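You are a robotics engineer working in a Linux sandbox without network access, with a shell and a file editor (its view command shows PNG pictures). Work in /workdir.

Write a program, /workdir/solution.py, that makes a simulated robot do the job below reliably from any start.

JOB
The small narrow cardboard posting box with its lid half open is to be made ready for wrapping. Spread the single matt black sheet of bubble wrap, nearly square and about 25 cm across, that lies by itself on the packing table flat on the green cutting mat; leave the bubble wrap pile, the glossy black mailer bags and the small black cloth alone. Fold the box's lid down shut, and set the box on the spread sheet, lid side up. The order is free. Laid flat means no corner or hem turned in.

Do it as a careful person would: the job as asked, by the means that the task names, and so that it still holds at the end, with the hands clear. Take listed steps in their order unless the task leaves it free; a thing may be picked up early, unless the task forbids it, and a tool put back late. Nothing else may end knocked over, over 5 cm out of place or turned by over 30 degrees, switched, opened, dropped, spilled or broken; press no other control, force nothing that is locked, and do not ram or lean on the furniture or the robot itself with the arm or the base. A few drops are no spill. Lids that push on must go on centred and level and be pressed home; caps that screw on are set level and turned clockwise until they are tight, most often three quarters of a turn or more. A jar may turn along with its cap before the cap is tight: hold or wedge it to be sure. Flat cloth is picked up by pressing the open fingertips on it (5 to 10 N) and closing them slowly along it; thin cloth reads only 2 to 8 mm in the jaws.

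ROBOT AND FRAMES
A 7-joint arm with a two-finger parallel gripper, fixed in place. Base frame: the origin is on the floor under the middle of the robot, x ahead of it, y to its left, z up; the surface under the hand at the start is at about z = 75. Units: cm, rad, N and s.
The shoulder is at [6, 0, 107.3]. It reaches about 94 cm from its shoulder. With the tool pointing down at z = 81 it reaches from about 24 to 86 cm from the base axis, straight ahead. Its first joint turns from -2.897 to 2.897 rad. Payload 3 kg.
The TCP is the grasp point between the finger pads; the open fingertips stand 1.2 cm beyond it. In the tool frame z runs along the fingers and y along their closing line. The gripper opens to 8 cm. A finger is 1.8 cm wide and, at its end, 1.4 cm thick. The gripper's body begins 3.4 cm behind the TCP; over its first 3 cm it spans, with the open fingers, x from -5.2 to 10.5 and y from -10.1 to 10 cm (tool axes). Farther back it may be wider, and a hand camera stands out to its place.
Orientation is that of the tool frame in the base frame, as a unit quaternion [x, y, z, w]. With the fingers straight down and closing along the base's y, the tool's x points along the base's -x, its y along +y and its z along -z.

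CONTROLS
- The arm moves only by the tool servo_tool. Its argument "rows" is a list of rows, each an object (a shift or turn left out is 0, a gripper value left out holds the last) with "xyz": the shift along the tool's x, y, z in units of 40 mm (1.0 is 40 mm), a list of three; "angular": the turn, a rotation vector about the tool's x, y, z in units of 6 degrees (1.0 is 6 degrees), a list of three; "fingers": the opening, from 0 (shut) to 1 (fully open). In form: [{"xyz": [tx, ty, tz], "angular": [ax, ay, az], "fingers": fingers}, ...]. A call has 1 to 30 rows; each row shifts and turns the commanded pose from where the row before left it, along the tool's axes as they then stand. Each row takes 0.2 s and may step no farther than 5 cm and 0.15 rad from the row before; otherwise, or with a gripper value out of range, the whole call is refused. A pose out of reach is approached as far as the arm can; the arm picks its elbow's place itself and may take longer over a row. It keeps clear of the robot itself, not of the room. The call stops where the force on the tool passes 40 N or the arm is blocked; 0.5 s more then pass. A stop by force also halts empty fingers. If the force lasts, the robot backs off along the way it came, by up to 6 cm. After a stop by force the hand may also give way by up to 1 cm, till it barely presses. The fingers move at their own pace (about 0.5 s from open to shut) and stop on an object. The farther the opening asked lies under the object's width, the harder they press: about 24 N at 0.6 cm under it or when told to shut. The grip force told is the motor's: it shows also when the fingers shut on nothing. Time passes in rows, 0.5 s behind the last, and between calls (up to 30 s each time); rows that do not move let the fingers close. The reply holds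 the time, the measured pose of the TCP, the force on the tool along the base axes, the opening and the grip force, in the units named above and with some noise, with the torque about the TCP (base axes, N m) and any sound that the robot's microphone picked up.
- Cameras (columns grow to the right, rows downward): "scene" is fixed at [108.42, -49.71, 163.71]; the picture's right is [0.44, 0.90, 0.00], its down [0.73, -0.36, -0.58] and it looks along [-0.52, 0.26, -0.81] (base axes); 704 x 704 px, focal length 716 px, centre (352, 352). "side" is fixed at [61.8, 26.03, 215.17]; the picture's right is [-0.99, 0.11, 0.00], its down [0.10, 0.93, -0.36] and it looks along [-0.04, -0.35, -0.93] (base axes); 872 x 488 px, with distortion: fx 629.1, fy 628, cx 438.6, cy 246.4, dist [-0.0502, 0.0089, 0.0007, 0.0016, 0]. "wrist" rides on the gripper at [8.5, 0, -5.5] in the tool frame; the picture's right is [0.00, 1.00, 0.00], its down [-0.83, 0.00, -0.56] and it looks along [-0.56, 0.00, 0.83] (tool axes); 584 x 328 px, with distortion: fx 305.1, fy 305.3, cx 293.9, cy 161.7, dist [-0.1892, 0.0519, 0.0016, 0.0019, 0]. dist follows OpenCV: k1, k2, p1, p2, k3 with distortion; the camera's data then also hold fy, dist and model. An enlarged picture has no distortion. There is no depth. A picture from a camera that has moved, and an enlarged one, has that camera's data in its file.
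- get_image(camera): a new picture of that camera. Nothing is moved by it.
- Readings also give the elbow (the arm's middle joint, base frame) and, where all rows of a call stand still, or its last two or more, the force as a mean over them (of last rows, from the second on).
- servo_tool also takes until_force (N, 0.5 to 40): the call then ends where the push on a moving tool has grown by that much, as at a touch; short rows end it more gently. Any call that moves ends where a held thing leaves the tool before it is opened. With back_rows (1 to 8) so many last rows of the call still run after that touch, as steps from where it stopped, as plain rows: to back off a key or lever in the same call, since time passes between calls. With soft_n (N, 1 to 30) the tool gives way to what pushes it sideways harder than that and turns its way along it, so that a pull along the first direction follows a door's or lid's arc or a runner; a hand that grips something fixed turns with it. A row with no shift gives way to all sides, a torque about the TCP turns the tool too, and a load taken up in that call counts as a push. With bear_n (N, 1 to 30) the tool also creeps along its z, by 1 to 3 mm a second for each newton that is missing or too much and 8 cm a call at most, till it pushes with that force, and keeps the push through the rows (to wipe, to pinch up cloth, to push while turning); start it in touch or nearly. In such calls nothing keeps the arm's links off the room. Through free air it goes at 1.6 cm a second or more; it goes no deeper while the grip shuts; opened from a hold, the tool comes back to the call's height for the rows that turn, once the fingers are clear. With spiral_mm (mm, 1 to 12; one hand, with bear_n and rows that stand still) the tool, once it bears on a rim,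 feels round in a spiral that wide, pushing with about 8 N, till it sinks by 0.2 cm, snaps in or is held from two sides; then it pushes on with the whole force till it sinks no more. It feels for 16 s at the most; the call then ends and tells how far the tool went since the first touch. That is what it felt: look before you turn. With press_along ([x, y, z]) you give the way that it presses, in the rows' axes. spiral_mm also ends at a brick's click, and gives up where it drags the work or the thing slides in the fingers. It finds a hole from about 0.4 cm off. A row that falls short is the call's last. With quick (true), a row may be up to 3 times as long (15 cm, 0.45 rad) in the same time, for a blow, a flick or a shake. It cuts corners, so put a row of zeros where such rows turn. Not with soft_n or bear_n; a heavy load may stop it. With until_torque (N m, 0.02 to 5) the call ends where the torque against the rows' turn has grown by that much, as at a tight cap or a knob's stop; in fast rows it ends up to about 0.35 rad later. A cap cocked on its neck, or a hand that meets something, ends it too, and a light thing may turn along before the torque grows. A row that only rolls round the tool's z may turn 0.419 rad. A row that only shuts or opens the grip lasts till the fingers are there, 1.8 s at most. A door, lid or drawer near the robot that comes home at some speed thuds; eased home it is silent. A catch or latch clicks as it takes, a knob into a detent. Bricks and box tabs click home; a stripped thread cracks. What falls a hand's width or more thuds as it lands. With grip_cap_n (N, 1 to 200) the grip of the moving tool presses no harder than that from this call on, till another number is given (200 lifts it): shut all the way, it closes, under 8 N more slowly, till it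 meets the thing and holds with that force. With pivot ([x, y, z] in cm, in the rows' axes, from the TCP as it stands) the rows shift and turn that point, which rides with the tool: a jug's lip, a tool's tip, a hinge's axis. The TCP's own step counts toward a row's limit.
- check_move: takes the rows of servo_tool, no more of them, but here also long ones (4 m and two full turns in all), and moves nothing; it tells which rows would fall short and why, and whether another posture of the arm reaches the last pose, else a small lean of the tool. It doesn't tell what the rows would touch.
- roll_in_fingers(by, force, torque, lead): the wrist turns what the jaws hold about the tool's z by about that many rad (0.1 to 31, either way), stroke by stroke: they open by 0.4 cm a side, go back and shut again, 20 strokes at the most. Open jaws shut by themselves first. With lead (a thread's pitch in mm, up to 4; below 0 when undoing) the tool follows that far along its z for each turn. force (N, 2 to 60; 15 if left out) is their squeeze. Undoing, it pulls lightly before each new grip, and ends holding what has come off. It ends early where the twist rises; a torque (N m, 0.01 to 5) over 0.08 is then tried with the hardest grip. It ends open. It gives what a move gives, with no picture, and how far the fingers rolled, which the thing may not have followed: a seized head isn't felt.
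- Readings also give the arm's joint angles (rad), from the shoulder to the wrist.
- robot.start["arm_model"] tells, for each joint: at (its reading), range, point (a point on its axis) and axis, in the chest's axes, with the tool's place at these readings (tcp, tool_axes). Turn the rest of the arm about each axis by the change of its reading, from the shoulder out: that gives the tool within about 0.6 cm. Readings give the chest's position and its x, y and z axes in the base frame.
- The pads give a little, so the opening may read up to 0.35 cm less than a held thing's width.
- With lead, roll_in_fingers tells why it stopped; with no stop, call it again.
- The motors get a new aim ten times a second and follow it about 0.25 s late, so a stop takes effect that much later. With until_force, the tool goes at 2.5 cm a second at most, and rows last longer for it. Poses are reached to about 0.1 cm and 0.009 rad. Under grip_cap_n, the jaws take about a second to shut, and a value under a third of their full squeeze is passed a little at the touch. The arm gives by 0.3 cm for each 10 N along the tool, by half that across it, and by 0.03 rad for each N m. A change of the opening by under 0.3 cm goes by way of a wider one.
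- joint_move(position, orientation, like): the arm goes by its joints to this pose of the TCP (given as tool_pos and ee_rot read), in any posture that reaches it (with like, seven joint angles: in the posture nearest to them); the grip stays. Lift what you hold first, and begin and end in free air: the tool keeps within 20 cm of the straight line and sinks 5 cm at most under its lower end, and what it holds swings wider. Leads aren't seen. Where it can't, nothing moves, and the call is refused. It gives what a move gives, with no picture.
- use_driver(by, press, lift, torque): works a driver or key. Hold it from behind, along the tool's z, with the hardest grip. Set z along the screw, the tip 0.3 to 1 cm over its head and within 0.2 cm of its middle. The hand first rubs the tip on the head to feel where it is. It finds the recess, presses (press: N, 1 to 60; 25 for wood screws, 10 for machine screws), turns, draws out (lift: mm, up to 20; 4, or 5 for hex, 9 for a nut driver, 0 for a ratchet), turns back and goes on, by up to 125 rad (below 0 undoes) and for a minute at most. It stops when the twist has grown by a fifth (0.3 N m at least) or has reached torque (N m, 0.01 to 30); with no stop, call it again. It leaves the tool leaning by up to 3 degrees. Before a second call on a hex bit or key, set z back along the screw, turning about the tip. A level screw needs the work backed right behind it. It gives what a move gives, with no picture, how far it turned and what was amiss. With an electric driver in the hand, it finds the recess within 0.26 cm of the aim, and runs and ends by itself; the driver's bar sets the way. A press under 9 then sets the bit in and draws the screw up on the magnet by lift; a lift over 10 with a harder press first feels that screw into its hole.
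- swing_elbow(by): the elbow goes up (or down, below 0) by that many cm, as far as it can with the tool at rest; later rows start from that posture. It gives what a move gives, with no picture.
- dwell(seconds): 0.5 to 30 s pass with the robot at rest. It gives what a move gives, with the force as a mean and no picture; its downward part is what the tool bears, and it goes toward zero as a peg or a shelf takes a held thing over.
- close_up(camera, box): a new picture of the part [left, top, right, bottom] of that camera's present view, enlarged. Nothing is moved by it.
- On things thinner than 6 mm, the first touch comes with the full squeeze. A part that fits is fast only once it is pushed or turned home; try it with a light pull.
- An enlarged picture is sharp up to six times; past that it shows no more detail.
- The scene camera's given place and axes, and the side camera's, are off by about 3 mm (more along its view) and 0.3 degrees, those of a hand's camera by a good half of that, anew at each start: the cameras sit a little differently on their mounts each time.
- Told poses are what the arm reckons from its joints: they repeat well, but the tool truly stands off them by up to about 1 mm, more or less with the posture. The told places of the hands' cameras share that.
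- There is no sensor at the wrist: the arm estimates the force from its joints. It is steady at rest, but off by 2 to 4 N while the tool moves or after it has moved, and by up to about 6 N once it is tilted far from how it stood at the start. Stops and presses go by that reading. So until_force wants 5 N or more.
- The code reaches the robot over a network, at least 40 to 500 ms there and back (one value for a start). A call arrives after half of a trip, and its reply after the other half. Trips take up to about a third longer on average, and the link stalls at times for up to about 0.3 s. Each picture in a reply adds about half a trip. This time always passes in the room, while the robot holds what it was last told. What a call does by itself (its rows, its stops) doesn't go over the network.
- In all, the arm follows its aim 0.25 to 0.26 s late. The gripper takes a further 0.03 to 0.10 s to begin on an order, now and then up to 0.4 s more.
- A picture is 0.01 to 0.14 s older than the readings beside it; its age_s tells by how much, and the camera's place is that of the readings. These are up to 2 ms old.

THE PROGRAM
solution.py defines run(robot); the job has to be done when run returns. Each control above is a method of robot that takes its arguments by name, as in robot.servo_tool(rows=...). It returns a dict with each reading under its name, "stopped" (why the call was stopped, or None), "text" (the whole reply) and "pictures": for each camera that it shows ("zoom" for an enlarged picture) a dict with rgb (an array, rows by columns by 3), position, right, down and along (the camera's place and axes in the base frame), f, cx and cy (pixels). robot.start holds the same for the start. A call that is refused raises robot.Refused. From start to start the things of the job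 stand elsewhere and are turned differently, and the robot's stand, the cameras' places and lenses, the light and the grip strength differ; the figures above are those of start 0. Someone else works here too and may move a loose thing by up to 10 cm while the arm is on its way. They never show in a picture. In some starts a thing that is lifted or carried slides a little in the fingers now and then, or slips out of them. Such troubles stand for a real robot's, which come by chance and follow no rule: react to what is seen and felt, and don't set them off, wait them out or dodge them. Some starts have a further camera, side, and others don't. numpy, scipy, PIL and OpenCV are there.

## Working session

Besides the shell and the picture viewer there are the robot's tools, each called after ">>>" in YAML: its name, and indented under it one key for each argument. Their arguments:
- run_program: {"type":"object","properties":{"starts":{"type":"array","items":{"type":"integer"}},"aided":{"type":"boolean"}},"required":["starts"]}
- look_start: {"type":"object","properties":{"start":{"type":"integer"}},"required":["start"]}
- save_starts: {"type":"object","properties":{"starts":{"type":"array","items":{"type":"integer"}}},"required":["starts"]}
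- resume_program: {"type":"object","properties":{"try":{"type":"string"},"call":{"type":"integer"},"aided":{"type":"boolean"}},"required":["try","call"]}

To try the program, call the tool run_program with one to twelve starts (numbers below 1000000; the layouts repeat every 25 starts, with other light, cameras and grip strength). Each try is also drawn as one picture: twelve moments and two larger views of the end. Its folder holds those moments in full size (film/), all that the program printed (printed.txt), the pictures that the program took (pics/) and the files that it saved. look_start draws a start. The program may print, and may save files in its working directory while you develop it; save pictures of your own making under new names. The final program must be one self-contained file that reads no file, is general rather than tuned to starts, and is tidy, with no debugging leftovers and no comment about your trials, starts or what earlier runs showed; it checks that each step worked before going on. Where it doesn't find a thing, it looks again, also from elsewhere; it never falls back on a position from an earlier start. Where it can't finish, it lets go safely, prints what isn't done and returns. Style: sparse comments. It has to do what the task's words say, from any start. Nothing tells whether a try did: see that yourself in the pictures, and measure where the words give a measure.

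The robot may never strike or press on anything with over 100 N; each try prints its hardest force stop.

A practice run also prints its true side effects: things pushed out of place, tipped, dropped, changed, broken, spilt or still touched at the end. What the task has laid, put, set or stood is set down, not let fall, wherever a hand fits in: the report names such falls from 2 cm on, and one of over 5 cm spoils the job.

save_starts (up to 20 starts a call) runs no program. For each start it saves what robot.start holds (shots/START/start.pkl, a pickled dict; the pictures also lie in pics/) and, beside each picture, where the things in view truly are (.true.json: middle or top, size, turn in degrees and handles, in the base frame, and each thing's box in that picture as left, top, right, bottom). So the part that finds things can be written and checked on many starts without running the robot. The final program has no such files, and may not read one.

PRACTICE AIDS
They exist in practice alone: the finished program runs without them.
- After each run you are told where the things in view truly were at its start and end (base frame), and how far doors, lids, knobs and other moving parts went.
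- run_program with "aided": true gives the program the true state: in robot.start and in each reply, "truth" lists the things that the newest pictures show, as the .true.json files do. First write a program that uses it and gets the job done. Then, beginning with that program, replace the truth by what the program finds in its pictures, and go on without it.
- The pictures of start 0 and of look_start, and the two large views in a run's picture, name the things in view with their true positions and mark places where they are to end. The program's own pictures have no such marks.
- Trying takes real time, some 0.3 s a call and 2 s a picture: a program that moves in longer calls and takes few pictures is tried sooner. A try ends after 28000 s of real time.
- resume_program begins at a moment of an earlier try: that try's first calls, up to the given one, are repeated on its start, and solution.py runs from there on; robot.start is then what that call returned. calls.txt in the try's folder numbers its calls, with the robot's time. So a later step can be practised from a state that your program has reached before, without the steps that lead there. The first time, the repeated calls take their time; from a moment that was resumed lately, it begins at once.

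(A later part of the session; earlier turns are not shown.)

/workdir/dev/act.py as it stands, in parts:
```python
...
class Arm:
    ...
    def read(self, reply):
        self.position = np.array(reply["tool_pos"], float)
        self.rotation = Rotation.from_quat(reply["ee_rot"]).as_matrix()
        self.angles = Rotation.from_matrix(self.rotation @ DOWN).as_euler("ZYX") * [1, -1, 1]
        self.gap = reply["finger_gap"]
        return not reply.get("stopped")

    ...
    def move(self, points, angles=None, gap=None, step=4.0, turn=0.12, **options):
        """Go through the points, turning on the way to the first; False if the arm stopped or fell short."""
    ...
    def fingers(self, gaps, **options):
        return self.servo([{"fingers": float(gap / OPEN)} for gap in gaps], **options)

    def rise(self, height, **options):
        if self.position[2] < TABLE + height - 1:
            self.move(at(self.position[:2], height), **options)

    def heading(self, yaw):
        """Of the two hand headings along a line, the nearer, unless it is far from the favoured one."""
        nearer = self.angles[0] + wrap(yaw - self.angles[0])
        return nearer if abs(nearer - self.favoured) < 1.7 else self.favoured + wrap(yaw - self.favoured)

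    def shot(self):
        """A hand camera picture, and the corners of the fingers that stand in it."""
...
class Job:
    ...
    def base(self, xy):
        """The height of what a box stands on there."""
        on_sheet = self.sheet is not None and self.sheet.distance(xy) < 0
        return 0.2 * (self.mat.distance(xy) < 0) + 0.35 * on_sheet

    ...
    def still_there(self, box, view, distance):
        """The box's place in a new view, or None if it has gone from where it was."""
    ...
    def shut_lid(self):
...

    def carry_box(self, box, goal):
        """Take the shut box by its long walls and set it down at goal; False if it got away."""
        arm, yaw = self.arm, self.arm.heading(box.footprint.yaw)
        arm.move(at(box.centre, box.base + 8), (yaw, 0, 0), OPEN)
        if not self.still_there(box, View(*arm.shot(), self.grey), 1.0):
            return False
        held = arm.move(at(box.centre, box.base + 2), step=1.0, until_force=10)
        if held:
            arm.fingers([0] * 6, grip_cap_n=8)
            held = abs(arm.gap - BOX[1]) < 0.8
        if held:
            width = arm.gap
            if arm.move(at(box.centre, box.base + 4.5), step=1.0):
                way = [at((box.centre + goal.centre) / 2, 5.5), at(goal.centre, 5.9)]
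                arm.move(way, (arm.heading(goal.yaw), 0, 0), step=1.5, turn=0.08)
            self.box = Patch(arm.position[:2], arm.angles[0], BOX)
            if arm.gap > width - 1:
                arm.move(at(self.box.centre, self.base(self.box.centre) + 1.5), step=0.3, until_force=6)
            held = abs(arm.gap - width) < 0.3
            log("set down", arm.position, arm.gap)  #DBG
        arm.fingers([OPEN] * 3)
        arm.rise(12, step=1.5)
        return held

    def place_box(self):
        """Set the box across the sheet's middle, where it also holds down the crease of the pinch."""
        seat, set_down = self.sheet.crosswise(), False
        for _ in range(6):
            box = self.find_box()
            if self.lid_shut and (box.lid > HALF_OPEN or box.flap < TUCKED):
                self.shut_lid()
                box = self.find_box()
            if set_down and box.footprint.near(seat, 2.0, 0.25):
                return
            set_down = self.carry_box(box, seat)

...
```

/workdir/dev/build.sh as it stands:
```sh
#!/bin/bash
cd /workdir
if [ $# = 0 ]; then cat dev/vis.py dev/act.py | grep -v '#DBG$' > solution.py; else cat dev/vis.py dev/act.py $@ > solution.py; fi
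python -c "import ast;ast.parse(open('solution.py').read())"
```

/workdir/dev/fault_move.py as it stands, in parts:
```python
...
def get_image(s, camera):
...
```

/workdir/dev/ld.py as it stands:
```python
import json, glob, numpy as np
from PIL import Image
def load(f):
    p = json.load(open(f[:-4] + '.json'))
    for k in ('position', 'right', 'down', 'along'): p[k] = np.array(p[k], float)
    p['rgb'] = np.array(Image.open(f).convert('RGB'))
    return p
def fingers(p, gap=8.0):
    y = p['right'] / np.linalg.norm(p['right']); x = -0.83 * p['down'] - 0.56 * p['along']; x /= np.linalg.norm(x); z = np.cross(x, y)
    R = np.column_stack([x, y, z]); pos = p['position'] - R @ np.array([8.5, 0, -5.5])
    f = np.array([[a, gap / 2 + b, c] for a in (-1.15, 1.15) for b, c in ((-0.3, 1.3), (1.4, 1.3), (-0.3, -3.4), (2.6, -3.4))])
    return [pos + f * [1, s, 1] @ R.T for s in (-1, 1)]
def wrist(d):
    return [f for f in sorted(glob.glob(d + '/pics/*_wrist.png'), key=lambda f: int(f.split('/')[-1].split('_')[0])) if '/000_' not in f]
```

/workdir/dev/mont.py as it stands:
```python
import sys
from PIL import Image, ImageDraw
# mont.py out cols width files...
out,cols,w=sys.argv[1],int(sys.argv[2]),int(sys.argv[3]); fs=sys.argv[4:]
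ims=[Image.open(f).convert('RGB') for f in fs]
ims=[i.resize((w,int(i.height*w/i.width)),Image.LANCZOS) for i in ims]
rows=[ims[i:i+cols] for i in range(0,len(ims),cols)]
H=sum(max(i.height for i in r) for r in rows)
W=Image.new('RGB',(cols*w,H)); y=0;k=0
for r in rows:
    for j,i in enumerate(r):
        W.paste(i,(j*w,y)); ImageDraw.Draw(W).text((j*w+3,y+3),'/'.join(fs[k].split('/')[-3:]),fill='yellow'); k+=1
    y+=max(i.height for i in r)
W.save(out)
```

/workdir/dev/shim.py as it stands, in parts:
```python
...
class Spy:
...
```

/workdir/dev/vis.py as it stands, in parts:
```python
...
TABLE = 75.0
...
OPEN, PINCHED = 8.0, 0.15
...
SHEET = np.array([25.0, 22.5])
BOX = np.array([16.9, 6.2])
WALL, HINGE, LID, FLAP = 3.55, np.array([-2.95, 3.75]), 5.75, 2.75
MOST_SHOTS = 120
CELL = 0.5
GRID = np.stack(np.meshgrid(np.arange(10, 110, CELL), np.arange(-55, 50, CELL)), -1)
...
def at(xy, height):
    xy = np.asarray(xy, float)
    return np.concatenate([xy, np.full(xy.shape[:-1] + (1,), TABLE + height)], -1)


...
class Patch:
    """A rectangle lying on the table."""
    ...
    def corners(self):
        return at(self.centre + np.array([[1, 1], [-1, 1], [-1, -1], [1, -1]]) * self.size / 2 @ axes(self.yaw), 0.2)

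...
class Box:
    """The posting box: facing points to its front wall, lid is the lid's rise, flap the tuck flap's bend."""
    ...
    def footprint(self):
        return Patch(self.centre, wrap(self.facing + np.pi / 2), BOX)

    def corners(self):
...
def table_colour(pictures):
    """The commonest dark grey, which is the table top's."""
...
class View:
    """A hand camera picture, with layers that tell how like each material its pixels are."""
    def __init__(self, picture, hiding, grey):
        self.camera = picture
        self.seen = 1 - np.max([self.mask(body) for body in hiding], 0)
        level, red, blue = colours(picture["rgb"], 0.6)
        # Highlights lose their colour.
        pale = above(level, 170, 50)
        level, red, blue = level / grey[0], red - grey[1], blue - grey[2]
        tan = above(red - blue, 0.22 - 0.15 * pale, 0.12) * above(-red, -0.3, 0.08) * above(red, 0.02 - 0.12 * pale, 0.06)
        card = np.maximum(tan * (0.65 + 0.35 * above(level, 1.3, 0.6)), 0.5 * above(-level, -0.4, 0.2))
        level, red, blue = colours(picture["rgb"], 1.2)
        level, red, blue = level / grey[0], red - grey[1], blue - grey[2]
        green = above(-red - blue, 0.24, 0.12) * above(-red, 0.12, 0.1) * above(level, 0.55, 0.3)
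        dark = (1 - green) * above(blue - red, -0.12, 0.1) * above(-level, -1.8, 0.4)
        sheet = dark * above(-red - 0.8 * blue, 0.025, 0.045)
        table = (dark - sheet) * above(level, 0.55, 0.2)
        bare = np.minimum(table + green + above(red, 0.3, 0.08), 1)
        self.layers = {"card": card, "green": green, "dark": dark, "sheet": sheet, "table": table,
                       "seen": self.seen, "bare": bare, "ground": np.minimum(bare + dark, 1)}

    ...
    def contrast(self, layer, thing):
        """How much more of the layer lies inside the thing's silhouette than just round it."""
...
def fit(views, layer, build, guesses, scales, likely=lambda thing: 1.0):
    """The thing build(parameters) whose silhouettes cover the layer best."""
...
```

```bash
cd /workdir && cut -c1-210 runs/033_start122/trace.txt | sed -n 1,135p
```

```text
1 move look 1.9 [37.72, 6.99, 112.58] [1.5, -1.9, 0.2] 8.0 None []
2 PIC survey  pivot [60.3, -0.3, 78.7] {'posting lid': 45.6} sheet [41.0, 11.0, 75.2] yaw -1.1 top 75.2 open 1.0
3 move look 4.6 [65.66, -7.96, 112.53] [-0.6, -1.0, 0.2] 8.0 None []
4 PIC survey  pivot [60.3, -0.3, 78.7] {'posting lid': 45.6} sheet [41.0, 11.0, 75.2] yaw -1.1 top 75.2 open 1.0
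   >> target Patch(centre=array([ 75.71955266, -22.21100969]), yaw=np.float64(-0.0008475829833245463), size=array([25. , 22.5]))
5 move look 8.6 [61.15, -3.42, 92.41] [0.1, -0.5, 1.7] 8.0 None []
6 PIC find_box  pivot [60.3, -0.3, 78.7] {'posting lid': 45.6} sheet [41.0, 11.0, 75.2] yaw -1.1 top 75.2 open 1.0
7 move look 10.6 [66.73, -10.44, 98.25] [-0.4, -0.1, 1.4] 8.0 None []
8 PIC find_box  pivot [60.3, -0.3, 78.7] {'posting lid': 45.6} sheet [41.0, 11.0, 75.2] yaw -1.1 top 75.2 open 1.0
9 move look 13.0 [51.59, 9.44, 98.23] [0.3, -1.8, 0.4] 8.0 None []
10 PIC find_box  pivot [60.3, -0.3, 78.7] {'posting lid': 45.6} sheet [41.0, 11.0, 75.2] yaw -1.1 top 75.2 open 1.0
   >> box [62.01 -2.77] [-54.2  46.6  89. ] [0.94, 0.88, 0.92]
   >> track [ 0. -0.] -0.0 0.94
   >> track [-0.03  0.03] 0.2 0.88
   >> track [ 0.05 -0.03] -0.1 0.92
11 move fold_flap 16.8 [60.0, -0.04, 85.28] [-0.9, -0.2, 1.5] 8.0 None []
12 PIC fold_flap  pivot [60.3, -0.3, 78.7] {'posting lid': 45.6} sheet [41.0, 11.0, 75.2] yaw -1.1 top 75.2 open 1.0
   >> track [0.05 0.06] -0.5 0.94
13 move fold_flap 18.1 [60.74, -1.02, 83.19] [-1.0, -0.2, 2.0] 8.0 None []
14 move fold_flap 20.5 [61.84, -2.43, 79.52] [-1.3, -0.3, 0.7] 8.0 None []
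15 fingers squeeze 22.6 [61.8, -2.51, 79.52] [-0.5, 0.2, 1.5] 6.14 None []
16 fingers squeeze 23.7 [61.79, -2.5, 79.52] [-0.3, 0.3, 1.5] 6.14 None []
17 fingers fold_flap 25.2 [61.79, -2.5, 79.52] [-0.2, 0.0, 1.5] 8.0 None []
18 move fold_flap 26.5 [59.67, 0.52, 86.66] [-0.6, -0.4, 0.4] 8.0 None []
19 move look 28.4 [60.05, -4.15, 92.26] [0.9, -1.0, 0.3] 8.0 None []
20 PIC fold_flap  pivot [60.6, -0.8, 78.7] {'posting lid': 57.5, 'tuck flap': 105.0, 'back wall': 83.9} sheet [41.0, 11.0, 75.2] yaw -1.1 top 75.2 open 1.0
   >> track [ 0.33 -0.52] 0.1 0.89
21 move press_lid 30.4 [61.55, -2.37, 85.14] [0.6, -0.8, 0.6] 0.0 None []
22 move press_lid 37.1 [62.42, -3.38, 80.64] [0.2, -0.6, 0.9] 0.0 None []
23 move press_lid 38.2 [62.42, -3.37, 80.25] [-0.1, -0.9, 0.8] 0.0 None []
24 move press_lid 40.2 [62.47, -3.38, 80.01] [0.2, -0.8, 1.9] 0.0 stopped in row 7: the force on the tool changed by as much as was asked; the commanded pose now lies on the row's line, as far along as the tool
   >> press True 5.01
25 move rise 41.4 [62.41, -3.32, 86.98] [0.4, 0.4, -0.5] 0.0 None []
26 move look 42.5 [60.34, -4.78, 92.28] [0.2, 0.1, 0.3] 8.0 None []
27 PIC find_box  pivot [60.9, -1.1, 78.7] {'tuck flap': 105.0} sheet [41.0, 11.0, 75.2] yaw -1.1 top 75.2 open 1.0
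28 move look 44.4 [66.08, -11.72, 98.26] [-0.4, -0.9, -0.4] 8.0 None []
29 PIC find_box  pivot [60.9, -1.1, 78.7] {'tuck flap': 105.0} sheet [41.0, 11.0, 75.2] yaw -1.1 top 75.2 open 1.0
30 move look 47.1 [51.1, 8.44, 98.35] [0.7, -1.4, 0.8] 8.0 None []
31 PIC find_box  pivot [60.9, -1.1, 78.7] {'tuck flap': 105.0} sheet [41.0, 11.0, 75.2] yaw -1.1 top 75.2 open 1.0
   >> box [62.69 -3.55] [-54.2   2.7 106. ] [0.93, 0.9, 0.91]
   >> track [ 0.   -0.01] -0.0 0.93
   >> track [-0.02  0.05] 0.3 0.9
   >> track [ 0.05 -0.05] -0.3 0.91
32 move look 50.4 [35.26, 10.42, 105.92] [-0.4, -0.7, -0.1] 8.0 None []
33 PIC find_sheet  pivot [60.9, -1.1, 78.7] {'tuck flap': 105.0} sheet [41.0, 11.0, 75.2] yaw -1.1 top 75.2 open 1.0
   >> sheet [40.98 10.88] -1.2 [25.29 22.9 ] [1. 1. 1. 1.]
34 move look 52.9 [37.89, 10.88, 88.89] [0.7, 0.0, 1.1] 8.0 None []
35 PIC sheet_still_there  pivot [60.9, -1.1, 78.7] {'tuck flap': 105.0} sheet [41.0, 11.0, 75.2] yaw -1.1 top 75.2 open 1.0
36 move touch 57.4 [41.02, 10.88, 81.96] [-1.1, -0.5, 0.7] 5.5 None []
37 move touch 60.0 [40.97, 10.86, 77.67] [-0.1, -0.9, 1.0] 5.5 None []
38 move touch 61.9 [41.04, 10.92, 76.61] [0.0, -1.7, 3.8] 5.5 stopped in row 6: the force on the tool changed by as much as was asked; the commanded pose now lies on the row's line, as far along as the tool got
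39 fingers carry_sheet 66.2 [41.03, 10.9, 76.61] [-0.2, -0.7, 5.8] 0.47 None []
   >> pinch [41.03 10.9  76.61] 0.47 [0. 0.]
40 move carry_sheet 69.1 [40.96, 10.83, 92.86] [0.5, -0.9, -0.8] 0.47 None []
41 move carry_sheet 74.7 [75.81, -22.06, 92.92] [-0.6, -0.1, 0.4] 0.47 None []
   >> carried [ 75.81 -22.06  92.92] 0.47
42 move touch 76.4 [75.76, -22.38, 82.15] [-0.2, -0.6, 0.2] 0.47 None []
43 move touch 78.9 [75.65, -22.11, 77.51] [0.8, -0.9, 0.6] 0.47 None []
44 move touch 80.5 [75.74, -22.22, 76.87] [0.2, -0.2, 1.7] 0.47 stopped in row 5: the force on the tool changed by as much as was asked; the commanded pose now lies on the row's line, as far along as the tool g
45 fingers carry_sheet 84.5 [75.72, -22.21, 76.84] [-0.1, -0.1, 3.4] 7.97 None []
46 fingers carry_sheet 85.6 [75.72, -22.21, 76.84] [-0.1, 0.0, 3.5] 7.97 None []
47 move rise 86.9 [75.66, -22.22, 86.76] [1.0, -0.4, -0.4] 8.0 None []
48 move look 90.6 [69.54, -22.11, 106.0] [0.0, -0.8, 0.0] 8.0 None []
49 PIC find_sheet  pivot [60.9, -1.1, 78.7] {'tuck flap': 105.0} sheet [77.0, -22.1, 75.6] yaw 3.4 top 76.9 open 1.0
   >> sheet [ 76.98 -22.26] 3.1 [24.43 22.71] [1. 1. 1. 1.]
50 move touch 95.1 [77.0, -22.32, 82.08] [0.3, -0.1, 1.5] 8.0 None []
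51 move touch 97.6 [76.95, -22.28, 77.59] [0.3, -0.8, 1.0] 8.0 None []
52 move touch 99.2 [76.93, -22.26, 76.85] [0.5, -1.0, 2.7] 8.0 stopped in row 4: the force on the tool changed by as much as was asked; the commanded pose now lies on the row's line, as far along as the tool go
53 fingers slide_sheet 100.3 [76.98, -22.27, 76.83] [-0.7, -0.1, 5.5] 8.0 None []
54 move slide_sheet 102.3 [75.68, -22.2, 76.84] [1.5, -0.5, 4.0] 8.0 None []
55 move rise 103.6 [75.63, -22.19, 86.78] [0.0, 0.5, -0.8] 8.0 None []
56 move look 107.3 [70.63, -22.32, 105.95] [0.4, -1.0, 0.2] 8.0 None []
57 PIC find_sheet  pivot [60.9, -1.1, 78.7] {'tuck flap': 105.0} sheet [75.8, -22.0, 75.6] yaw 0.7 top 76.8 open 1.0
   >> sheet [ 75.74 -22.21] 0.6 [24.52 22.56] [1. 1. 1. 1.]
58 move look 110.1 [60.69, -5.02, 92.26] [0.6, -1.1, 1.3] 8.0 None []
59 PIC find_box  pivot [60.9, -1.1, 78.7] {'tuck flap': 105.0} sheet [75.8, -22.0, 75.6] yaw 0.7 top 76.8 open 1.0
60 move look 112.1 [66.23, -12.18, 98.2] [-0.3, -0.5, -0.6] 8.0 None []
61 PIC find_box  pivot [60.9, -1.1, 78.7] {'tuck flap': 105.0} sheet [75.8, -22.0, 75.6] yaw 0.7 top 76.8 open 1.0
62 move look 114.6 [51.65, 8.26, 98.23] [0.2, -1.0, 0.4] 8.0 None []
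63 PIC find_box  pivot [60.9, -1.1, 78.7] {'tuck flap': 105.0} sheet [75.8, -22.0, 75.6] yaw 0.7 top 76.8 open 1.0
   >> box [62.67 -3.54] [-54.2   2.9 106. ] [0.93, 0.9, 0.91]
   >> track [0.01 0.  ] -0.0 0.93
   >> track [-0.05  0.02] 0.3 0.9
   >> track [ 0.05 -0.05] -0.1 0.92
64 move carry_box 117.9 [62.67, -3.57, 83.04] [-0.7, 0.7, 1.2] 8.0 None []
65 PIC carry_box  pivot [60.9, -1.1, 78.7] {'tuck flap': 105.0} sheet [75.8, -22.0, 75.6] yaw 0.7 top 76.8 open 1.0
   >> track [0.06 0.01] 0.1 0.96
66 move carry_box 121.4 [62.65, -3.58, 77.04] [-0.7, -0.4, 1.4] 8.0 None []
67 fingers carry_box 124.7 [62.65, -3.58, 77.05] [-0.8, -0.1, 1.6] 6.08 None []
68 move carry_box 126.0 [62.67, -3.54, 79.52] [0.4, -0.8, 0.5] 6.14 None []
69 move carry_box 132.9 [70.35, -14.42, 80.66] [-0.1, -0.8, 0.7] 3.2 stopped in row 30: the held thing left the tool; the commanded pose is now the measured one []
   >> set down [ 70.35 -14.42  80.66] 3.2
70 fingers carry_box 134.6 [70.38, -14.37, 80.61] [0.3, -0.6, 0.9] 8.0 None []
71 move rise 136.3 [70.39, -14.38, 87.01] [-0.5, -0.7, -0.1] 8.0 None []
72 move look 137.4 [70.28, -11.94, 92.36] [0.7, -1.5, 0.0] 8.0 None []
73 PIC find_box  pivot [69.9, -12.4, 78.7] {'tuck flap': 105.0, 'front wall': 88.0} sheet [75.4, -29.1, 77.8] yaw 10.6 top 82.9 open 0.85
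74 move look 140.0 [66.5, -12.62, 92.21] [0.7, -1.8, -0.3] 8.0 None []
75 PIC find_box  pivot [69.9, -12.4, 78.7] {'tuck flap': 105.0, 'front wall': 88.0} sheet [75.4, -29.1, 77.8] yaw 10.6 top 82.9 open 0.85
76 move look 141.9 [73.88, -7.35, 98.27] [-0.1, -1.3, 1.0] 8.0 None []
77 PIC find_box  pivot [69.9, -12.4, 78.7] {'tuck flap': 105.0, 'front wall': 88.0} sheet [75.4, -29.1, 77.8] yaw 10.6 top 82.9 open 0.85
78 move look 144.3 [54.05, -22.5, 98.23] [-0.1, 0.3, 0.3] 8.0 None []
79 PIC find_box  pivot [69.9, -12.4, 78.7] {'tuck flap': 105.0, 'front wall': 88.0} sheet [75.4, -29.1, 77.8] yaw 10.6 top 82.9 open 0.85
   >> box [ 65.44 -13.6 ] [-96.8  19.5  11.5] [0.3, 0.32, 0.2]
   >> track [-0.16  0.22] 0.4 0.29
80 move look 147.1 [67.06, -13.12, 92.34] [-0.4, -0.2, 0.6] 8.0 None []
81 PIC find_box  pivot [69.9, -12.4, 78.7] {'tuck flap': 105.0, 'front wall': 88.0} sheet [75.4, -29.1, 77.8] yaw 10.6 top 82.9 open 0.85
82 move look 149.1 [74.28, -7.77, 98.33] [0.5, 0.0, -0.1] 8.0 None []
83 PIC find_box  pivot [69.9, -12.4, 78.7] {'tuck flap': 105.0, 'front wall': 88.0} sheet [75.4, -29.1, 77.8] yaw 10.6 top 82.9 open 0.85
84 move look 151.5 [54.51, -23.09, 98.19] [0.3, -0.8, 0.4] 8.0 None []
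85 PIC find_box  pivot [69.9, -12.4, 78.7] {'tuck flap': 105.0, 'front wall': 88.0} sheet [75.4, -29.1, 77.8] yaw 10.6 top 82.9 open 0.85
   >> box [ 67.49 -14.29] [-137.5    2.7   11.5] [0.46, 0.48, 0.52]
   >> track [0.08 0.05] -1.2 0.52
   >> track [-0.12 -0.04] 1.5 0.45
86 move look 154.6 [67.0, -13.06, 92.21] [-0.1, -0.9, 0.7] 8.0 None []
87 PIC find_box  pivot [69.9, -12.4, 78.7] {'tuck flap': 105.0, 'front wall': 88.0} sheet [75.4, -29.1, 77.8] yaw 10.6 top 82.9 open 0.85
88 move look 156.5 [74.32, -7.81, 98.27] [-0.5, -0.5, 0.5] 8.0 None []
89 PIC find_box  pivot [69.9, -12.4, 78.7] {'tuck flap': 105.0, 'front wall': 88.0} sheet [75.4, -29.1, 77.8] yaw 10.6 top 82.9 open 0.85
90 move look 158.9 [54.59, -23.13, 98.14] [1.1, -0.1, 0.8] 8.0 None []
91 PIC find_box  pivot [69.9, -12.4, 78.7] {'tuck flap': 105.0, 'front wall': 88.0} sheet [75.4, -29.1, 77.8] yaw 10.6 top 82.9 open 0.85
   >> box [ 67.48 -14.28] [-137.8    2.6   11.5] [0.49, 0.47, 0.53]
   >> track [0.06 0.05] -1.0 0.53
   >> track [-0.14 -0.09] 1.7 0.43
92 move look 162.9 [37.67, 6.96, 112.71] [1.0, -1.1, -0.1] 8.0 None []
93 PIC sweep  pivot [69.9, -12.4, 78.7] {} sheet [75.4, -29.1, 77.8] yaw 10.6 top 82.9 open 0.85
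94 move look 165.8 [65.79, -7.98, 112.58] [0.1, -0.6, 0.3] 8.0 None []
95 PIC sweep  pivot [69.9, -12.4, 78.7] {'tuck flap': 105.0, 'front wall': 88.0} sheet [75.4, -29.1, 77.8] yaw 10.6 top 82.9 open 0.85
96 move look 169.1 [66.6, -13.0, 92.23] [0.6, -0.1, 0.3] 8.0 None []
97 PIC find_box  pivot [69.9, -12.4, 78.7] {'tuck flap': 105.0, 'front wall': 88.0} sheet [75.4, -29.1, 77.8] yaw 10.6 top 82.9 open 0.85
98 move look 170.9 [73.77, -7.88, 98.29] [0.0, -0.5, 0.7] 8.0 None []
99 PIC find_box  pivot [69.9, -12.4, 78.7] {'tuck flap': 105.0, 'front wall': 88.0} sheet [75.4, -29.1, 77.8] yaw 10.6 top 82.9 open 0.85
100 move look 173.3 [53.82, -22.95, 98.15] [0.8, 1.1, 0.4] 8.0 None []
101 PIC find_box  pivot [69.9, -12.4, 78.7] {'tuck flap': 105.0, 'front wall': 88.0} sheet [75.4, -29.1, 77.8] yaw 10.6 top 82.9 open 0.85
   >> box [ 65.08 -13.81] [-93.2  20.6  11.5] [0.3, 0.34, 0.2]
   >> track [-0.04  0.48] 1.9 0.28
102 move look 176.8 [67.2, -13.08, 92.29] [0.8, -0.7, 0.4] 8.0 None []
```

View /workdir/runs/033_start122/film.png

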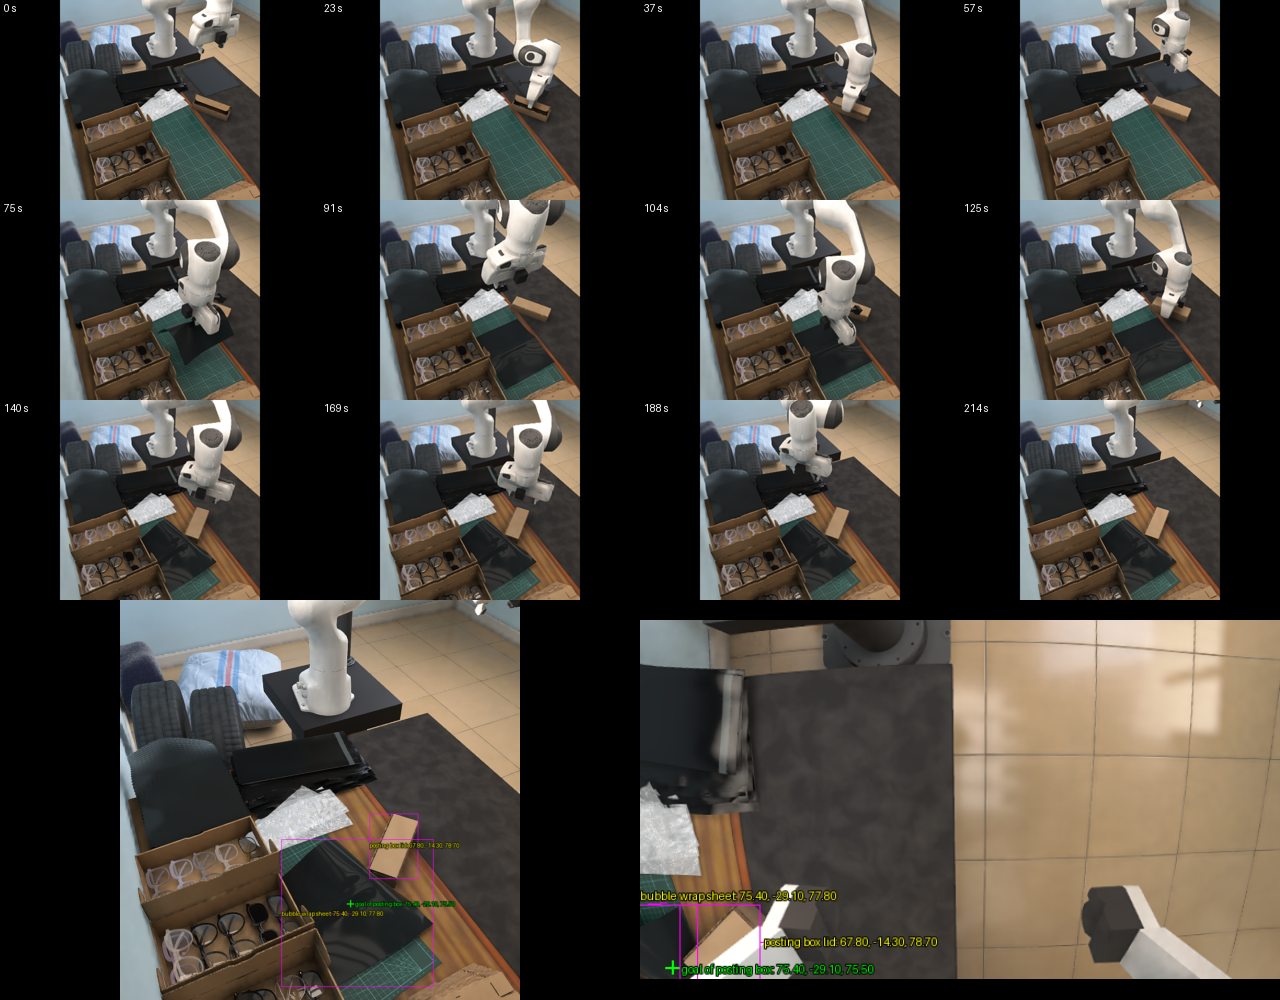

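```bash
cd /workdir && sed -n 64,71p runs/033_start122/calls.txt | cut -c1-200; cat > dev/r1.py <<'E'

def log(*a): pass
def run(robot):
    from PIL import Image
    arm = Arm(robot)
    def snap(tag):
        o = robot.get_image(camera="scene")
        p = o["pictures"]["scene"]
        d = arm.position - [0, 0, 2] - np.array(p["position"]); z = d @ p["along"]
        u, v = p["cx"] + p["f"] * (d @ p["right"]) / z, p["cy"] + p["f"] * (d @ p["down"]) / z
        o = robot.close_up(camera="scene", box=[int(u - 110), int(v - 80), int(u + 110), int(v + 110)])
        Image.fromarray(o["pictures"]["zoom"]["rgb"]).save(tag + ".png")
        T = {t["name"]: t for t in o.get("truth") or []}
        print(tag, arm.position, arm.gap, [(n, t.get("centre") or t.get("top")) for n, t in T.items() if n in ("posting box", "posting box lid", "box near end wall", "box far end wall", "cutting mat")])
    snap("z0")
    c = arm.position[:2].copy()
    arm.move(at(c, 4.5), step=1.0)
    snap("z1")
    goal = np.array([75.74, -22.21]); yaw0 = arm.angles[0]; yaw1 = arm.heading(np.pi / 2)
    print(yaw0, yaw1)
    for k, f in enumerate((0.1, 0.25, 0.5)):
        ok = arm.move(at(c + f * (goal - c), 4.5 + 2 * f), (yaw0 + 2 * f * (yaw1 - yaw0), 0, 0), step=1.5, turn=0.08)
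        snap("z%d" % (k + 2))
E
dev/build.sh dev/r1.py
```

```text
64 117.9 s servo_tool
65 118.1 s get_image
66 121.4 s servo_tool
67 124.7 s servo_tool
68 126.0 s servo_tool
69 132.9 s servo_tool
70 134.6 s servo_tool
71 136.3 s servo_tool
```

>>> resume_program:
  try: "033_start122"
  call: 67
  aided: true

```text
start 122: the program ran to its end; ended at 135 s after 14 calls; force stops 0; side effects: mat was pushed out of place; box d was pushed out of place; box c was pushed out of place; bag was pushed out of place; bag was pushed out of place; post box front is still touched; picture: runs/034_start122/film.png
truly, at the start (base frame, cm): bubble wrap sheet middle [41.0, 11.0, 75.2], its own corners [[53.7, 22.0, 75.2], [28.7, 22.5, 75.2], [28.3, 0.0, 75.2], [53.3, -0.5, 75.2]], 100% lying open; cutting mat top [77.0, -22.0, 75.2], turned 180.0 degrees; posting box lid middle [61.5, -1.9, 80.7], turned to 45.6 degrees (shut 90.0, open 0.0); posting box middle [62.0, -2.7, 75.1], turned -54.0 degrees; tuck flap middle [63.2, -4.3, 81.7], turned to 90.0 degrees (shut 0.0, open 105.0); lid ear middle [55.7, -7.4, 79.4], turned to 90.0 degrees (shut 0.0, open 90.0); corner tab middle [54.6, -6.4, 76.9], turned to 90.0 degrees (shut 0.0, open 90.0); corner tab middle [56.2, -8.6, 76.9], turned to 90.0 degrees (shut 0.0, open 90.0); box near end wall middle [55.2, -7.6, 76.6], turned to 90.0 degrees (shut 0.0, open 90.0); box back wall middle [60.3, -0.3, 76.9], turned to 90.0 degrees (shut 0.0, open 90.0); lid ear middle [68.5, 1.9, 79.4], turned to 90.0 degrees (shut 0.0, open 90.0); box front wall middle [63.7, -5.1, 76.8], turned to 90.0 degrees (shut 0.0, open 90.0); corner tab middle [67.8, 3.2, 76.9], turned to 90.0 degrees (shut 0.0, open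 90.0); corner tab middle [69.4, 1.0, 76.9], turned to 90.0 degrees (shut 0.0, open 90.0); box far end wall middle [68.8, 2.2, 76.6], turned to 90.0 degrees (shut 0.0, open 90.0); clear plastic bag middle [51.3, -21.1, 75.3], its own corners [[54.8, -10.5, 75.5], [45.7, -11.4, 75.1], [47.8, -32.3, 75.1], [57.0, -31.4, 75.5]], 100% lying open
truly, at the end (base frame, cm): bubble wrap sheet middle [83.7, -27.9, 76.1], its own corners [[95.3, -16.7, 75.4], [72.8, -16.5, 75.3], [71.0, -38.6, 75.4], [95.9, -39.2, 75.4]], 99% lying open; cutting mat top [80.2, -31.1, 75.2], turned -175.0 degrees; posting box lid middle [69.1, -12.7, 79.8], turned to 90.0 degrees (shut 90.0, open 0.0); posting box middle [69.1, -12.3, 76.2], turned 0.0 degrees; tuck flap middle [71.5, -12.6, 78.4], turned to 104.9 degrees (shut 0.0, open 105.0); box back wall middle [66.2, -12.5, 78.1], turned to 90.0 degrees (shut 0.0, open 90.0); box front wall middle [72.1, -12.5, 77.8], turned to 90.0 degrees (shut 0.0, open 90.0); lid ear middle [68.8, -20.4, 77.3], turned to 90.0 degrees (shut 0.0, open 90.0); corner tab middle [67.7, -20.6, 77.1], turned to 90.0 degrees (shut 0.0, open 90.0); corner tab middle [70.5, -20.6, 77.0], turned to 90.0 degrees (shut 0.0, open 90.0); box near end wall middle [69.1, -20.8, 76.8], turned to 90.0 degrees (shut 0.0, open 90.0); clear plastic bag middle [53.4, -28.0, 75.2], its own corners [[58.3, -17.9, 75.4], [49.1, -17.7, 75.1], [48.6, -38.7, 75.1], [57.8, -38.9, 75.5]], 100% lying open; cutting mat middle [77.0, -35.3, 75.1], turned -175.0 degrees; clear plastic bag middle [50.7, -27.8, 75.6], its own corners [[54.4, -17.2, 76.0], [45.3, -17.9, 75.5], [47.0, -38.9, 75.4], [56.1, -38.1, 75.9]], 100% lying open; clear plastic bag middle [50.8, -28.1, 75.4], its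 own corners [[52.9, -17.1, 75.4], [44.0, -19.2, 75.5], [48.8, -39.6, 75.3], [57.7, -37.5, 75.9]], 100% lying open; clear plastic bag middle [50.3, -30.7, 76.0], its own corners [[49.4, -19.5, 76.0], [41.4, -23.9, 76.1], [51.5, -42.3, 76.0], [59.5, -37.9, 76.3]], 100% lying open
truly, parts that move: posting box lid turns from 90 (shut) to 0 (open) degrees: 45.6 at the start, 45.6 to 90 on the way, 90 at the end; tuck flap turns from 0 (shut) to 105 (open) degrees: 90 at the start, 90 to 105 on the way, 104.9 at the end; lid ear turns from 0 (shut) to 90 (open) degrees: 90 at the start, 90 to 90 on the way, 90 at the end; corner tab turns from 0 (shut) to 90 (open) degrees: 90 at the start, 90 to 90 on the way, 90 at the end; corner tab turns from 0 (shut) to 90 (open) degrees: 90 at the start, 90 to 90 on the way, 90 at the end; box near end wall turns from 0 (shut) to 90 (open) degrees: 90 at the start, 90 to 90 on the way, 90 at the end; box back wall turns from 0 (shut) to 90 (open) degrees: 90 at the start, 81.9 to 90 on the way, 90 at the end; lid ear turns from 0 (shut) to 90 (open) degrees: 90 at the start, 90 to 90 on the way, 90 at the end
z0 [62.67 -3.58 77.05] 6.08 [('cutting mat', [77.0, -22.0, 75.2]), ('posting box lid', [62.6, -3.5, 78.7]), ('posting box', [62.7, -3.6, 75.1]), ('box near end wall', [55.8, -8.5, 76.6]), ('box far end wall', [69.5, 1.3, 76.6])]
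z1 [62.64 -3.58 79.53] 6.14 [('cutting mat', [73.5, -25.9, 75.1]), ('posting box lid', [62.6, -3.5, 78.7]), ('posting box', [62.6, -3.6, 75.1]), ('box far end wall', [69.4, 1.3, 76.6]), ('box near end wall', [55.8, -8.5, 76.7])]
0.6238936030762949 1.5707963267948966
z2 [64.01 -5.27 79.68] 6.04 [('cutting mat', [76.8, -23.6, 75.2]), ('posting box lid', [63.9, -5.2, 78.9]), ('posting box', [64.0, -5.3, 75.3]), ('box far end wall', [69.9, 0.7, 76.9]), ('box near end wall', [58.2, -11.3, 76.7])]
z3 [65.89 -8.31 80.  ] 6.04 [('cutting mat', [74.5, -30.8, 75.1]), ('posting box lid', [65.8, -8.3, 79.2]), ('posting box', [66.0, -8.1, 75.6]), ('box far end wall', [69.9, -0.8, 77.5]), ('box near end wall', [61.9, -15.6, 76.7])]
z4 [ 69.2  -12.73  80.52] 6.03 [('cutting mat', [77.0, -35.3, 75.1]), ('posting box lid', [69.1, -12.7, 79.8]), ('posting box', [69.1, -12.3, 76.2]), ('box near end wall', [69.1, -20.8, 76.8])]
```

```bash
cd /workdir && ls runs/034_start122 && python dev/mont.py pics/m.png 3 420 runs/034_start122/z[0-4].png
```

```text
calls.txt
film
film.png
pics
printed.txt
solution.py
z0.png
z1.png
z2.png
z3.png
z4.png
```

View /workdir/pics/m.png

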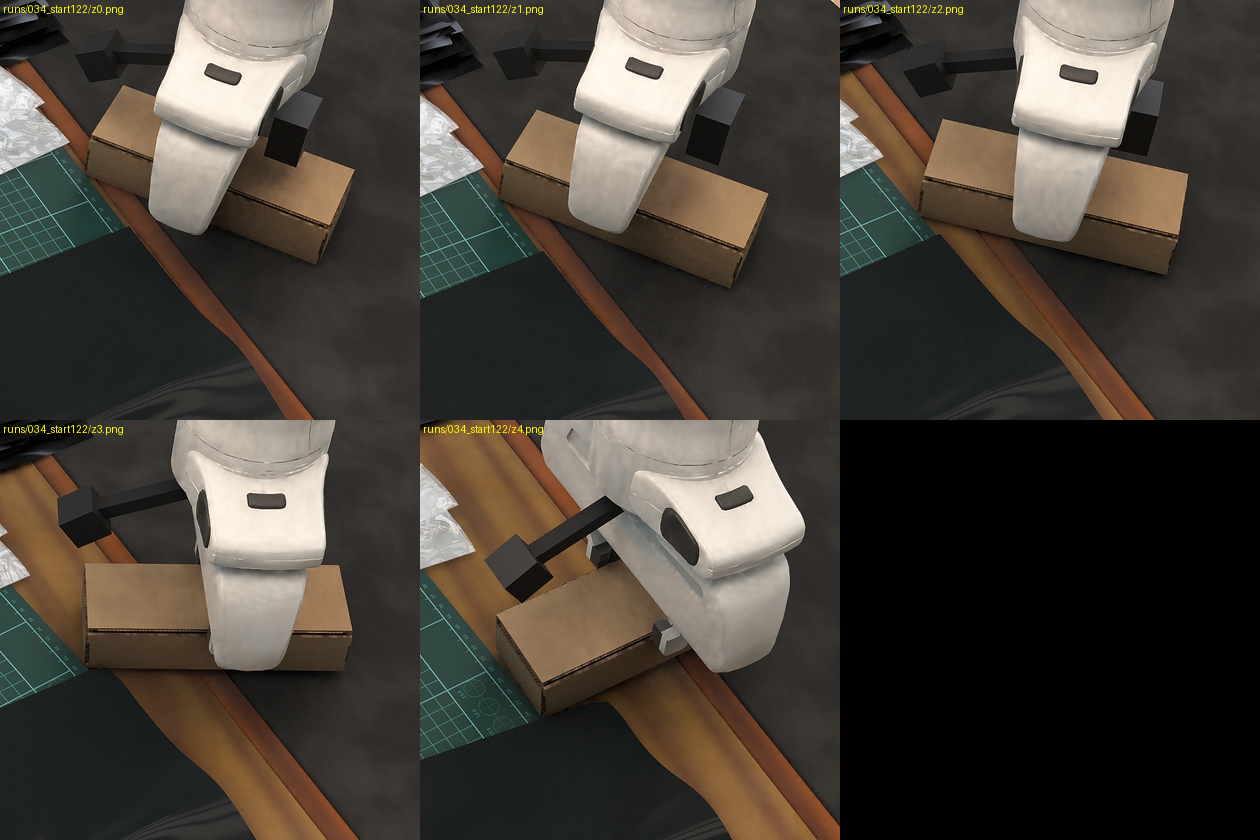

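```bash
cd /workdir; for f in runs/0*_start*/trace.txt; do if grep -q "held thing left" $f; then echo == $f; grep -B2 -A1 "held thing left" $f | cut -c1-140 | head -8; fi; done 2>/dev/null | head -60; grep -h "set down" runs/0[23]*_start*/trace.txt | awk '{print $(NF-1), $NF}' | tr -d ']' | sort -n | awk '{printf "%s/%s ", $1, $2}'; echo; grep -E "PIC|squeeze|press" runs/033_start171/trace.txt | sed 's/sheet \[.*//' | cut -c1-150 | sed -n 6,22p
```

```text
== runs/018_start44/trace.txt
58 fingers carry_box 106.6 [70.98, -1.03, 76.9] [2.0, 0.0, -0.5] 6.1 None []
59 move carry_box 107.9 [70.96, -1.05, 79.54] [1.4, 1.3, -0.9] 6.1 None []
60 move carry_box 110.2 [78.26, 4.71, 80.2] [2.6, 1.6, -1.8] 4.14 stopped in row 8: the held thing left the tool; the commanded pose is now 
61 fingers carry_box 111.8 [78.27, 4.73, 80.29] [3.1, 1.8, -1.9] 7.98 None []
== runs/023_start1/trace.txt
214 fingers carry_box 366.2 [78.48, -4.28, 76.97] [0.2, -0.5, 0.6] 6.84 None []
215 move carry_box 367.9 [78.47, -4.36, 79.46] [0.4, -1.0, -0.2] 6.76 None []
216 move carry_box 373.4 [76.91, -15.56, 80.75] [-1.4, -0.4, 1.7] 5.2 stopped in row 25: the held thing left the tool; the commanded pose is
   >> set down [ 76.91 -15.56  80.75] 5.2
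== runs/024_start58/trace.txt
67 fingers carry_box 123.7 [69.48, 2.33, 77.03] [-0.9, 1.2, 0.1] 6.1 None []
68 move carry_box 124.9 [69.49, 2.33, 79.5] [1.1, 0.9, 1.7] 6.1 None []
69 move carry_box 127.9 [71.31, -4.57, 80.1] [0.2, 2.1, -0.3] 4.14 stopped in row 13: the held thing left the tool; the commanded pose is no
   >> set down [71.31 -4.57 80.1 ] 4.14
== runs/033_start122/trace.txt
67 fingers carry_box 124.7 [62.65, -3.58, 77.05] [-0.8, -0.1, 1.6] 6.08 None []
68 move carry_box 126.0 [62.67, -3.54, 79.52] [0.4, -0.8, 0.5] 6.14 None []
69 move carry_box 132.9 [70.35, -14.42, 80.66] [-0.1, -0.8, 0.7] 3.2 stopped in row 30: the held thing left the tool; the commanded pose is 
   >> set down [ 70.35 -14.42  80.66] 3.2
== runs/033_start38/trace.txt
47 fingers carry_box 80.7 [66.73, 3.24, 76.97] [-0.2, 1.1, -1.3] 6.1 None []
48 move carry_box 82.1 [66.72, 3.3, 79.45] [-0.1, -0.3, -2.0] 6.1 None []
49 move carry_box 85.5 [79.47, 11.78, 80.95] [-0.4, 0.8, -0.4] 4.26 stopped in row 12: the held thing left the tool; the commanded pose is n
   >> set down [79.47 11.78 80.95] 4.26
4.14/ 6.09/ 76.96/6.08 76.96/6.09 77.01/6.09 77.06/6.08 77.09/6.13 77.19/6.12 77.21/6.09 77.41/6.1 77.42/6.12 77.46/6.09 77.47/6.12 77.48/6.08 77.48/6.1 77.48/6.11 77.49/6.08 77.49/6.08 77.49/6.12 77.52/6.09 77.53/6.08 77.55/6.08 77.55/6.1 77.55/6.12 77.56/6.08 77.56/6.09 77.56/6.1 77.56/6.14 77.57/6.09 77.58/6.08 77.58/6.09 77.59/6.08 77.61/6.09 77.61/6.09 77.62/6.08 77.66/6.62 79.38/6.06 79.88/6.05 80.36/5.59 80.66/3.2 80.75/5.2 80.95/4.26 
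12 PIC fold_flap  pivot [69.8, -6.2, 78.7] {'posting lid': 45.6} 
15 fingers squeeze 26.7 [66.95, -6.04, 79.55] [-2.0, -1.1, 1.2] 5.91 None []
16 fingers squeeze 27.9 [66.95, -6.04, 79.54] [-2.0, -1.0, 1.4] 6.12 None []
20 PIC fold_flap  pivot [69.3, -6.2, 78.5] {'posting lid': 69.0, 'tuck flap': 105.0, 'back wall': 71.3} 
21 move press_lid 34.7 [67.2, -6.02, 84.95] [0.9, -0.4, -0.2] 0.0 None []
22 move press_lid 41.5 [66.08, -5.86, 80.49] [-0.1, -0.8, 1.0] 0.0 None ['heard: thud']
23 move press_lid 42.7 [66.07, -5.86, 80.26] [-0.3, -1.6, 1.1] 0.0 None []
24 move press_lid 44.7 [66.1, -5.87, 80.03] [-0.9, -0.2, 1.2] 0.0 stopped in row 6: the force on the tool changed by as much as was asked; the command
   >> press True 5.03
27 PIC find_box  pivot [68.8, -6.1, 78.7] {'tuck flap': 105.0} 
29 PIC find_box  pivot [68.8, -6.1, 78.7] {'tuck flap': 105.0} 
31 PIC find_box  pivot [68.8, -6.1, 78.7] {'tuck flap': 105.0} 
33 PIC find_sheet  pivot [68.8, -6.1, 78.7] {'tuck flap': 105.0} 
35 PIC sheet_still_there  pivot [68.8, -6.1, 78.7] {'tuck flap': 105.0} 
49 PIC find_sheet  pivot [68.8, -6.1, 78.7] {} 
57 PIC find_sheet  pivot [68.8, -6.1, 78.7] {} 
59 PIC find_box  pivot [68.8, -6.1, 78.7] {'tuck flap': 105.0} 
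```

```bash
cd /workdir && python - <<'E'
s=open('dev/vis.py').read()
s=s.replace('''self.layers = {"card": card, "green": green,''','''self.layers = {"tan": tan, "card": card, "green": green,''')
s=s.replace('MOST_SHOTS = 120\n','GRIP, CARRY, LEG = 2.0, 5.9, 4.5\nMOST_SHOTS = 150\n')
s+='''

def sag(view, box):
    """How far the shut box is seen to hang below where it should be."""
    seen = fit([view], "tan", lambda p: Box(box.centre, box.facing, 0, box.flap, min(p[0], box.base + 1)),
               [[box.base - 0.5]], np.array([0.5]))
    return box.base - seen.base
'''
open('dev/vis.py','w').write(s)
s=open('dev/act.py').read()
old=s[s.index('    def carry_box(self'):s.index('    def place_box(self')]
new='''    def box_in_hand(self):
        arm = self.arm
        box = Box(arm.position[:2], arm.angles[0] + np.pi / 2, 0, np.pi / 2, arm.position[2] - TABLE - GRIP)
        self.box = box.footprint
        if abs(arm.gap - BOX[1]) < 0.8: v = View(*arm.shot(), self.grey); log("sag", round(sag(v, box), 2), round(v.contrast("tan", box), 2)); return sag(v, box) < 0.8  #DBG
        return abs(arm.gap - BOX[1]) < 0.8 and sag(View(*arm.shot(), self.grey), box) < 0.8

    def carry_box(self, box, goal):
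        """Take the shut box by its long walls and set it down at goal; False if it slid or got away."""
        arm, yaw = self.arm, self.arm.heading(box.footprint.yaw)
        arm.move(at(box.centre, box.base + 8), (yaw, 0, 0), OPEN)
        if not self.still_there(box, View(*arm.shot(), self.grey), 1.0):
            return False
        held = arm.move(at(box.centre, box.base + GRIP), step=1.0, until_force=10)
        if held:
            arm.fingers([0] * 6, grip_cap_n=8)
            held = abs(arm.gap - BOX[1]) < 0.8
        if held:
            # Short legs, so that a box that slides down cannot be dragged far.
            start, end = np.r_[box.centre, yaw], np.r_[goal.centre, arm.heading(goal.yaw)]
            legs = int(np.linalg.norm((end - start) * [1, 1, BOX[0] / 2]) / LEG) + 1
            for *xy, yaw in np.linspace(start, end, legs + 1):
                moved = arm.move(at(xy, CARRY), (yaw, 0, 0), step=1.2, turn=0.08)
                held = self.box_in_hand() and moved
                if not held:
                    break
            if arm.gap > BOX[1] - 1:
                arm.move(at(self.box.centre, self.base(self.box.centre) + GRIP - 0.5), step=0.3, until_force=6)
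            log("set down", arm.position, arm.gap)  #DBG
        arm.fingers([OPEN] * 3)
        arm.rise(12, step=1.5)
        return held

'''
open('dev/act.py','w').write(s.replace(old,new))
E
cat > dev/r2.py <<'E'

def run(robot):
    robot = Spy(robot)
    job = Job(robot); arm = job.arm
    job.grey = GREY
    job.mat = Patch(np.array([75.72, -22.9]), 0.0, np.array([39.2, 23.1])); job.target = Patch(np.array([75.72, -22.21]), 0.0, SHEET)
    job.clutter = Patch(np.array([75.72, -44.4]), 0.0, np.array([40, 20])).corners(); arm.favoured = -0.4
    job.sheet = Patch(np.array([75.74, -22.21]), 0.01, SHEET); job.box = Patch(np.array([62.67, -3.54]), 0.62, BOX)
    job.felt_shut = job.lid_shut = True
    job.place_box(); job.shut_lid()
E
python - <<'E'
exec(open('/workdir/dev/vis.py').read()); exec(open('/workdir/dev/ld.py').read())
g=table_colour([load(f) for f in wrist('/workdir/runs/033_start122')[:2]]); print(g)
open('/workdir/dev/r2.py','a').write('GREY = %r\n'%g)
E
dev/build.sh dev/shim.py dev/r2.py
```

```text
[57.51089096069336, 0.07979755103588104, -0.06498350948095322]
```

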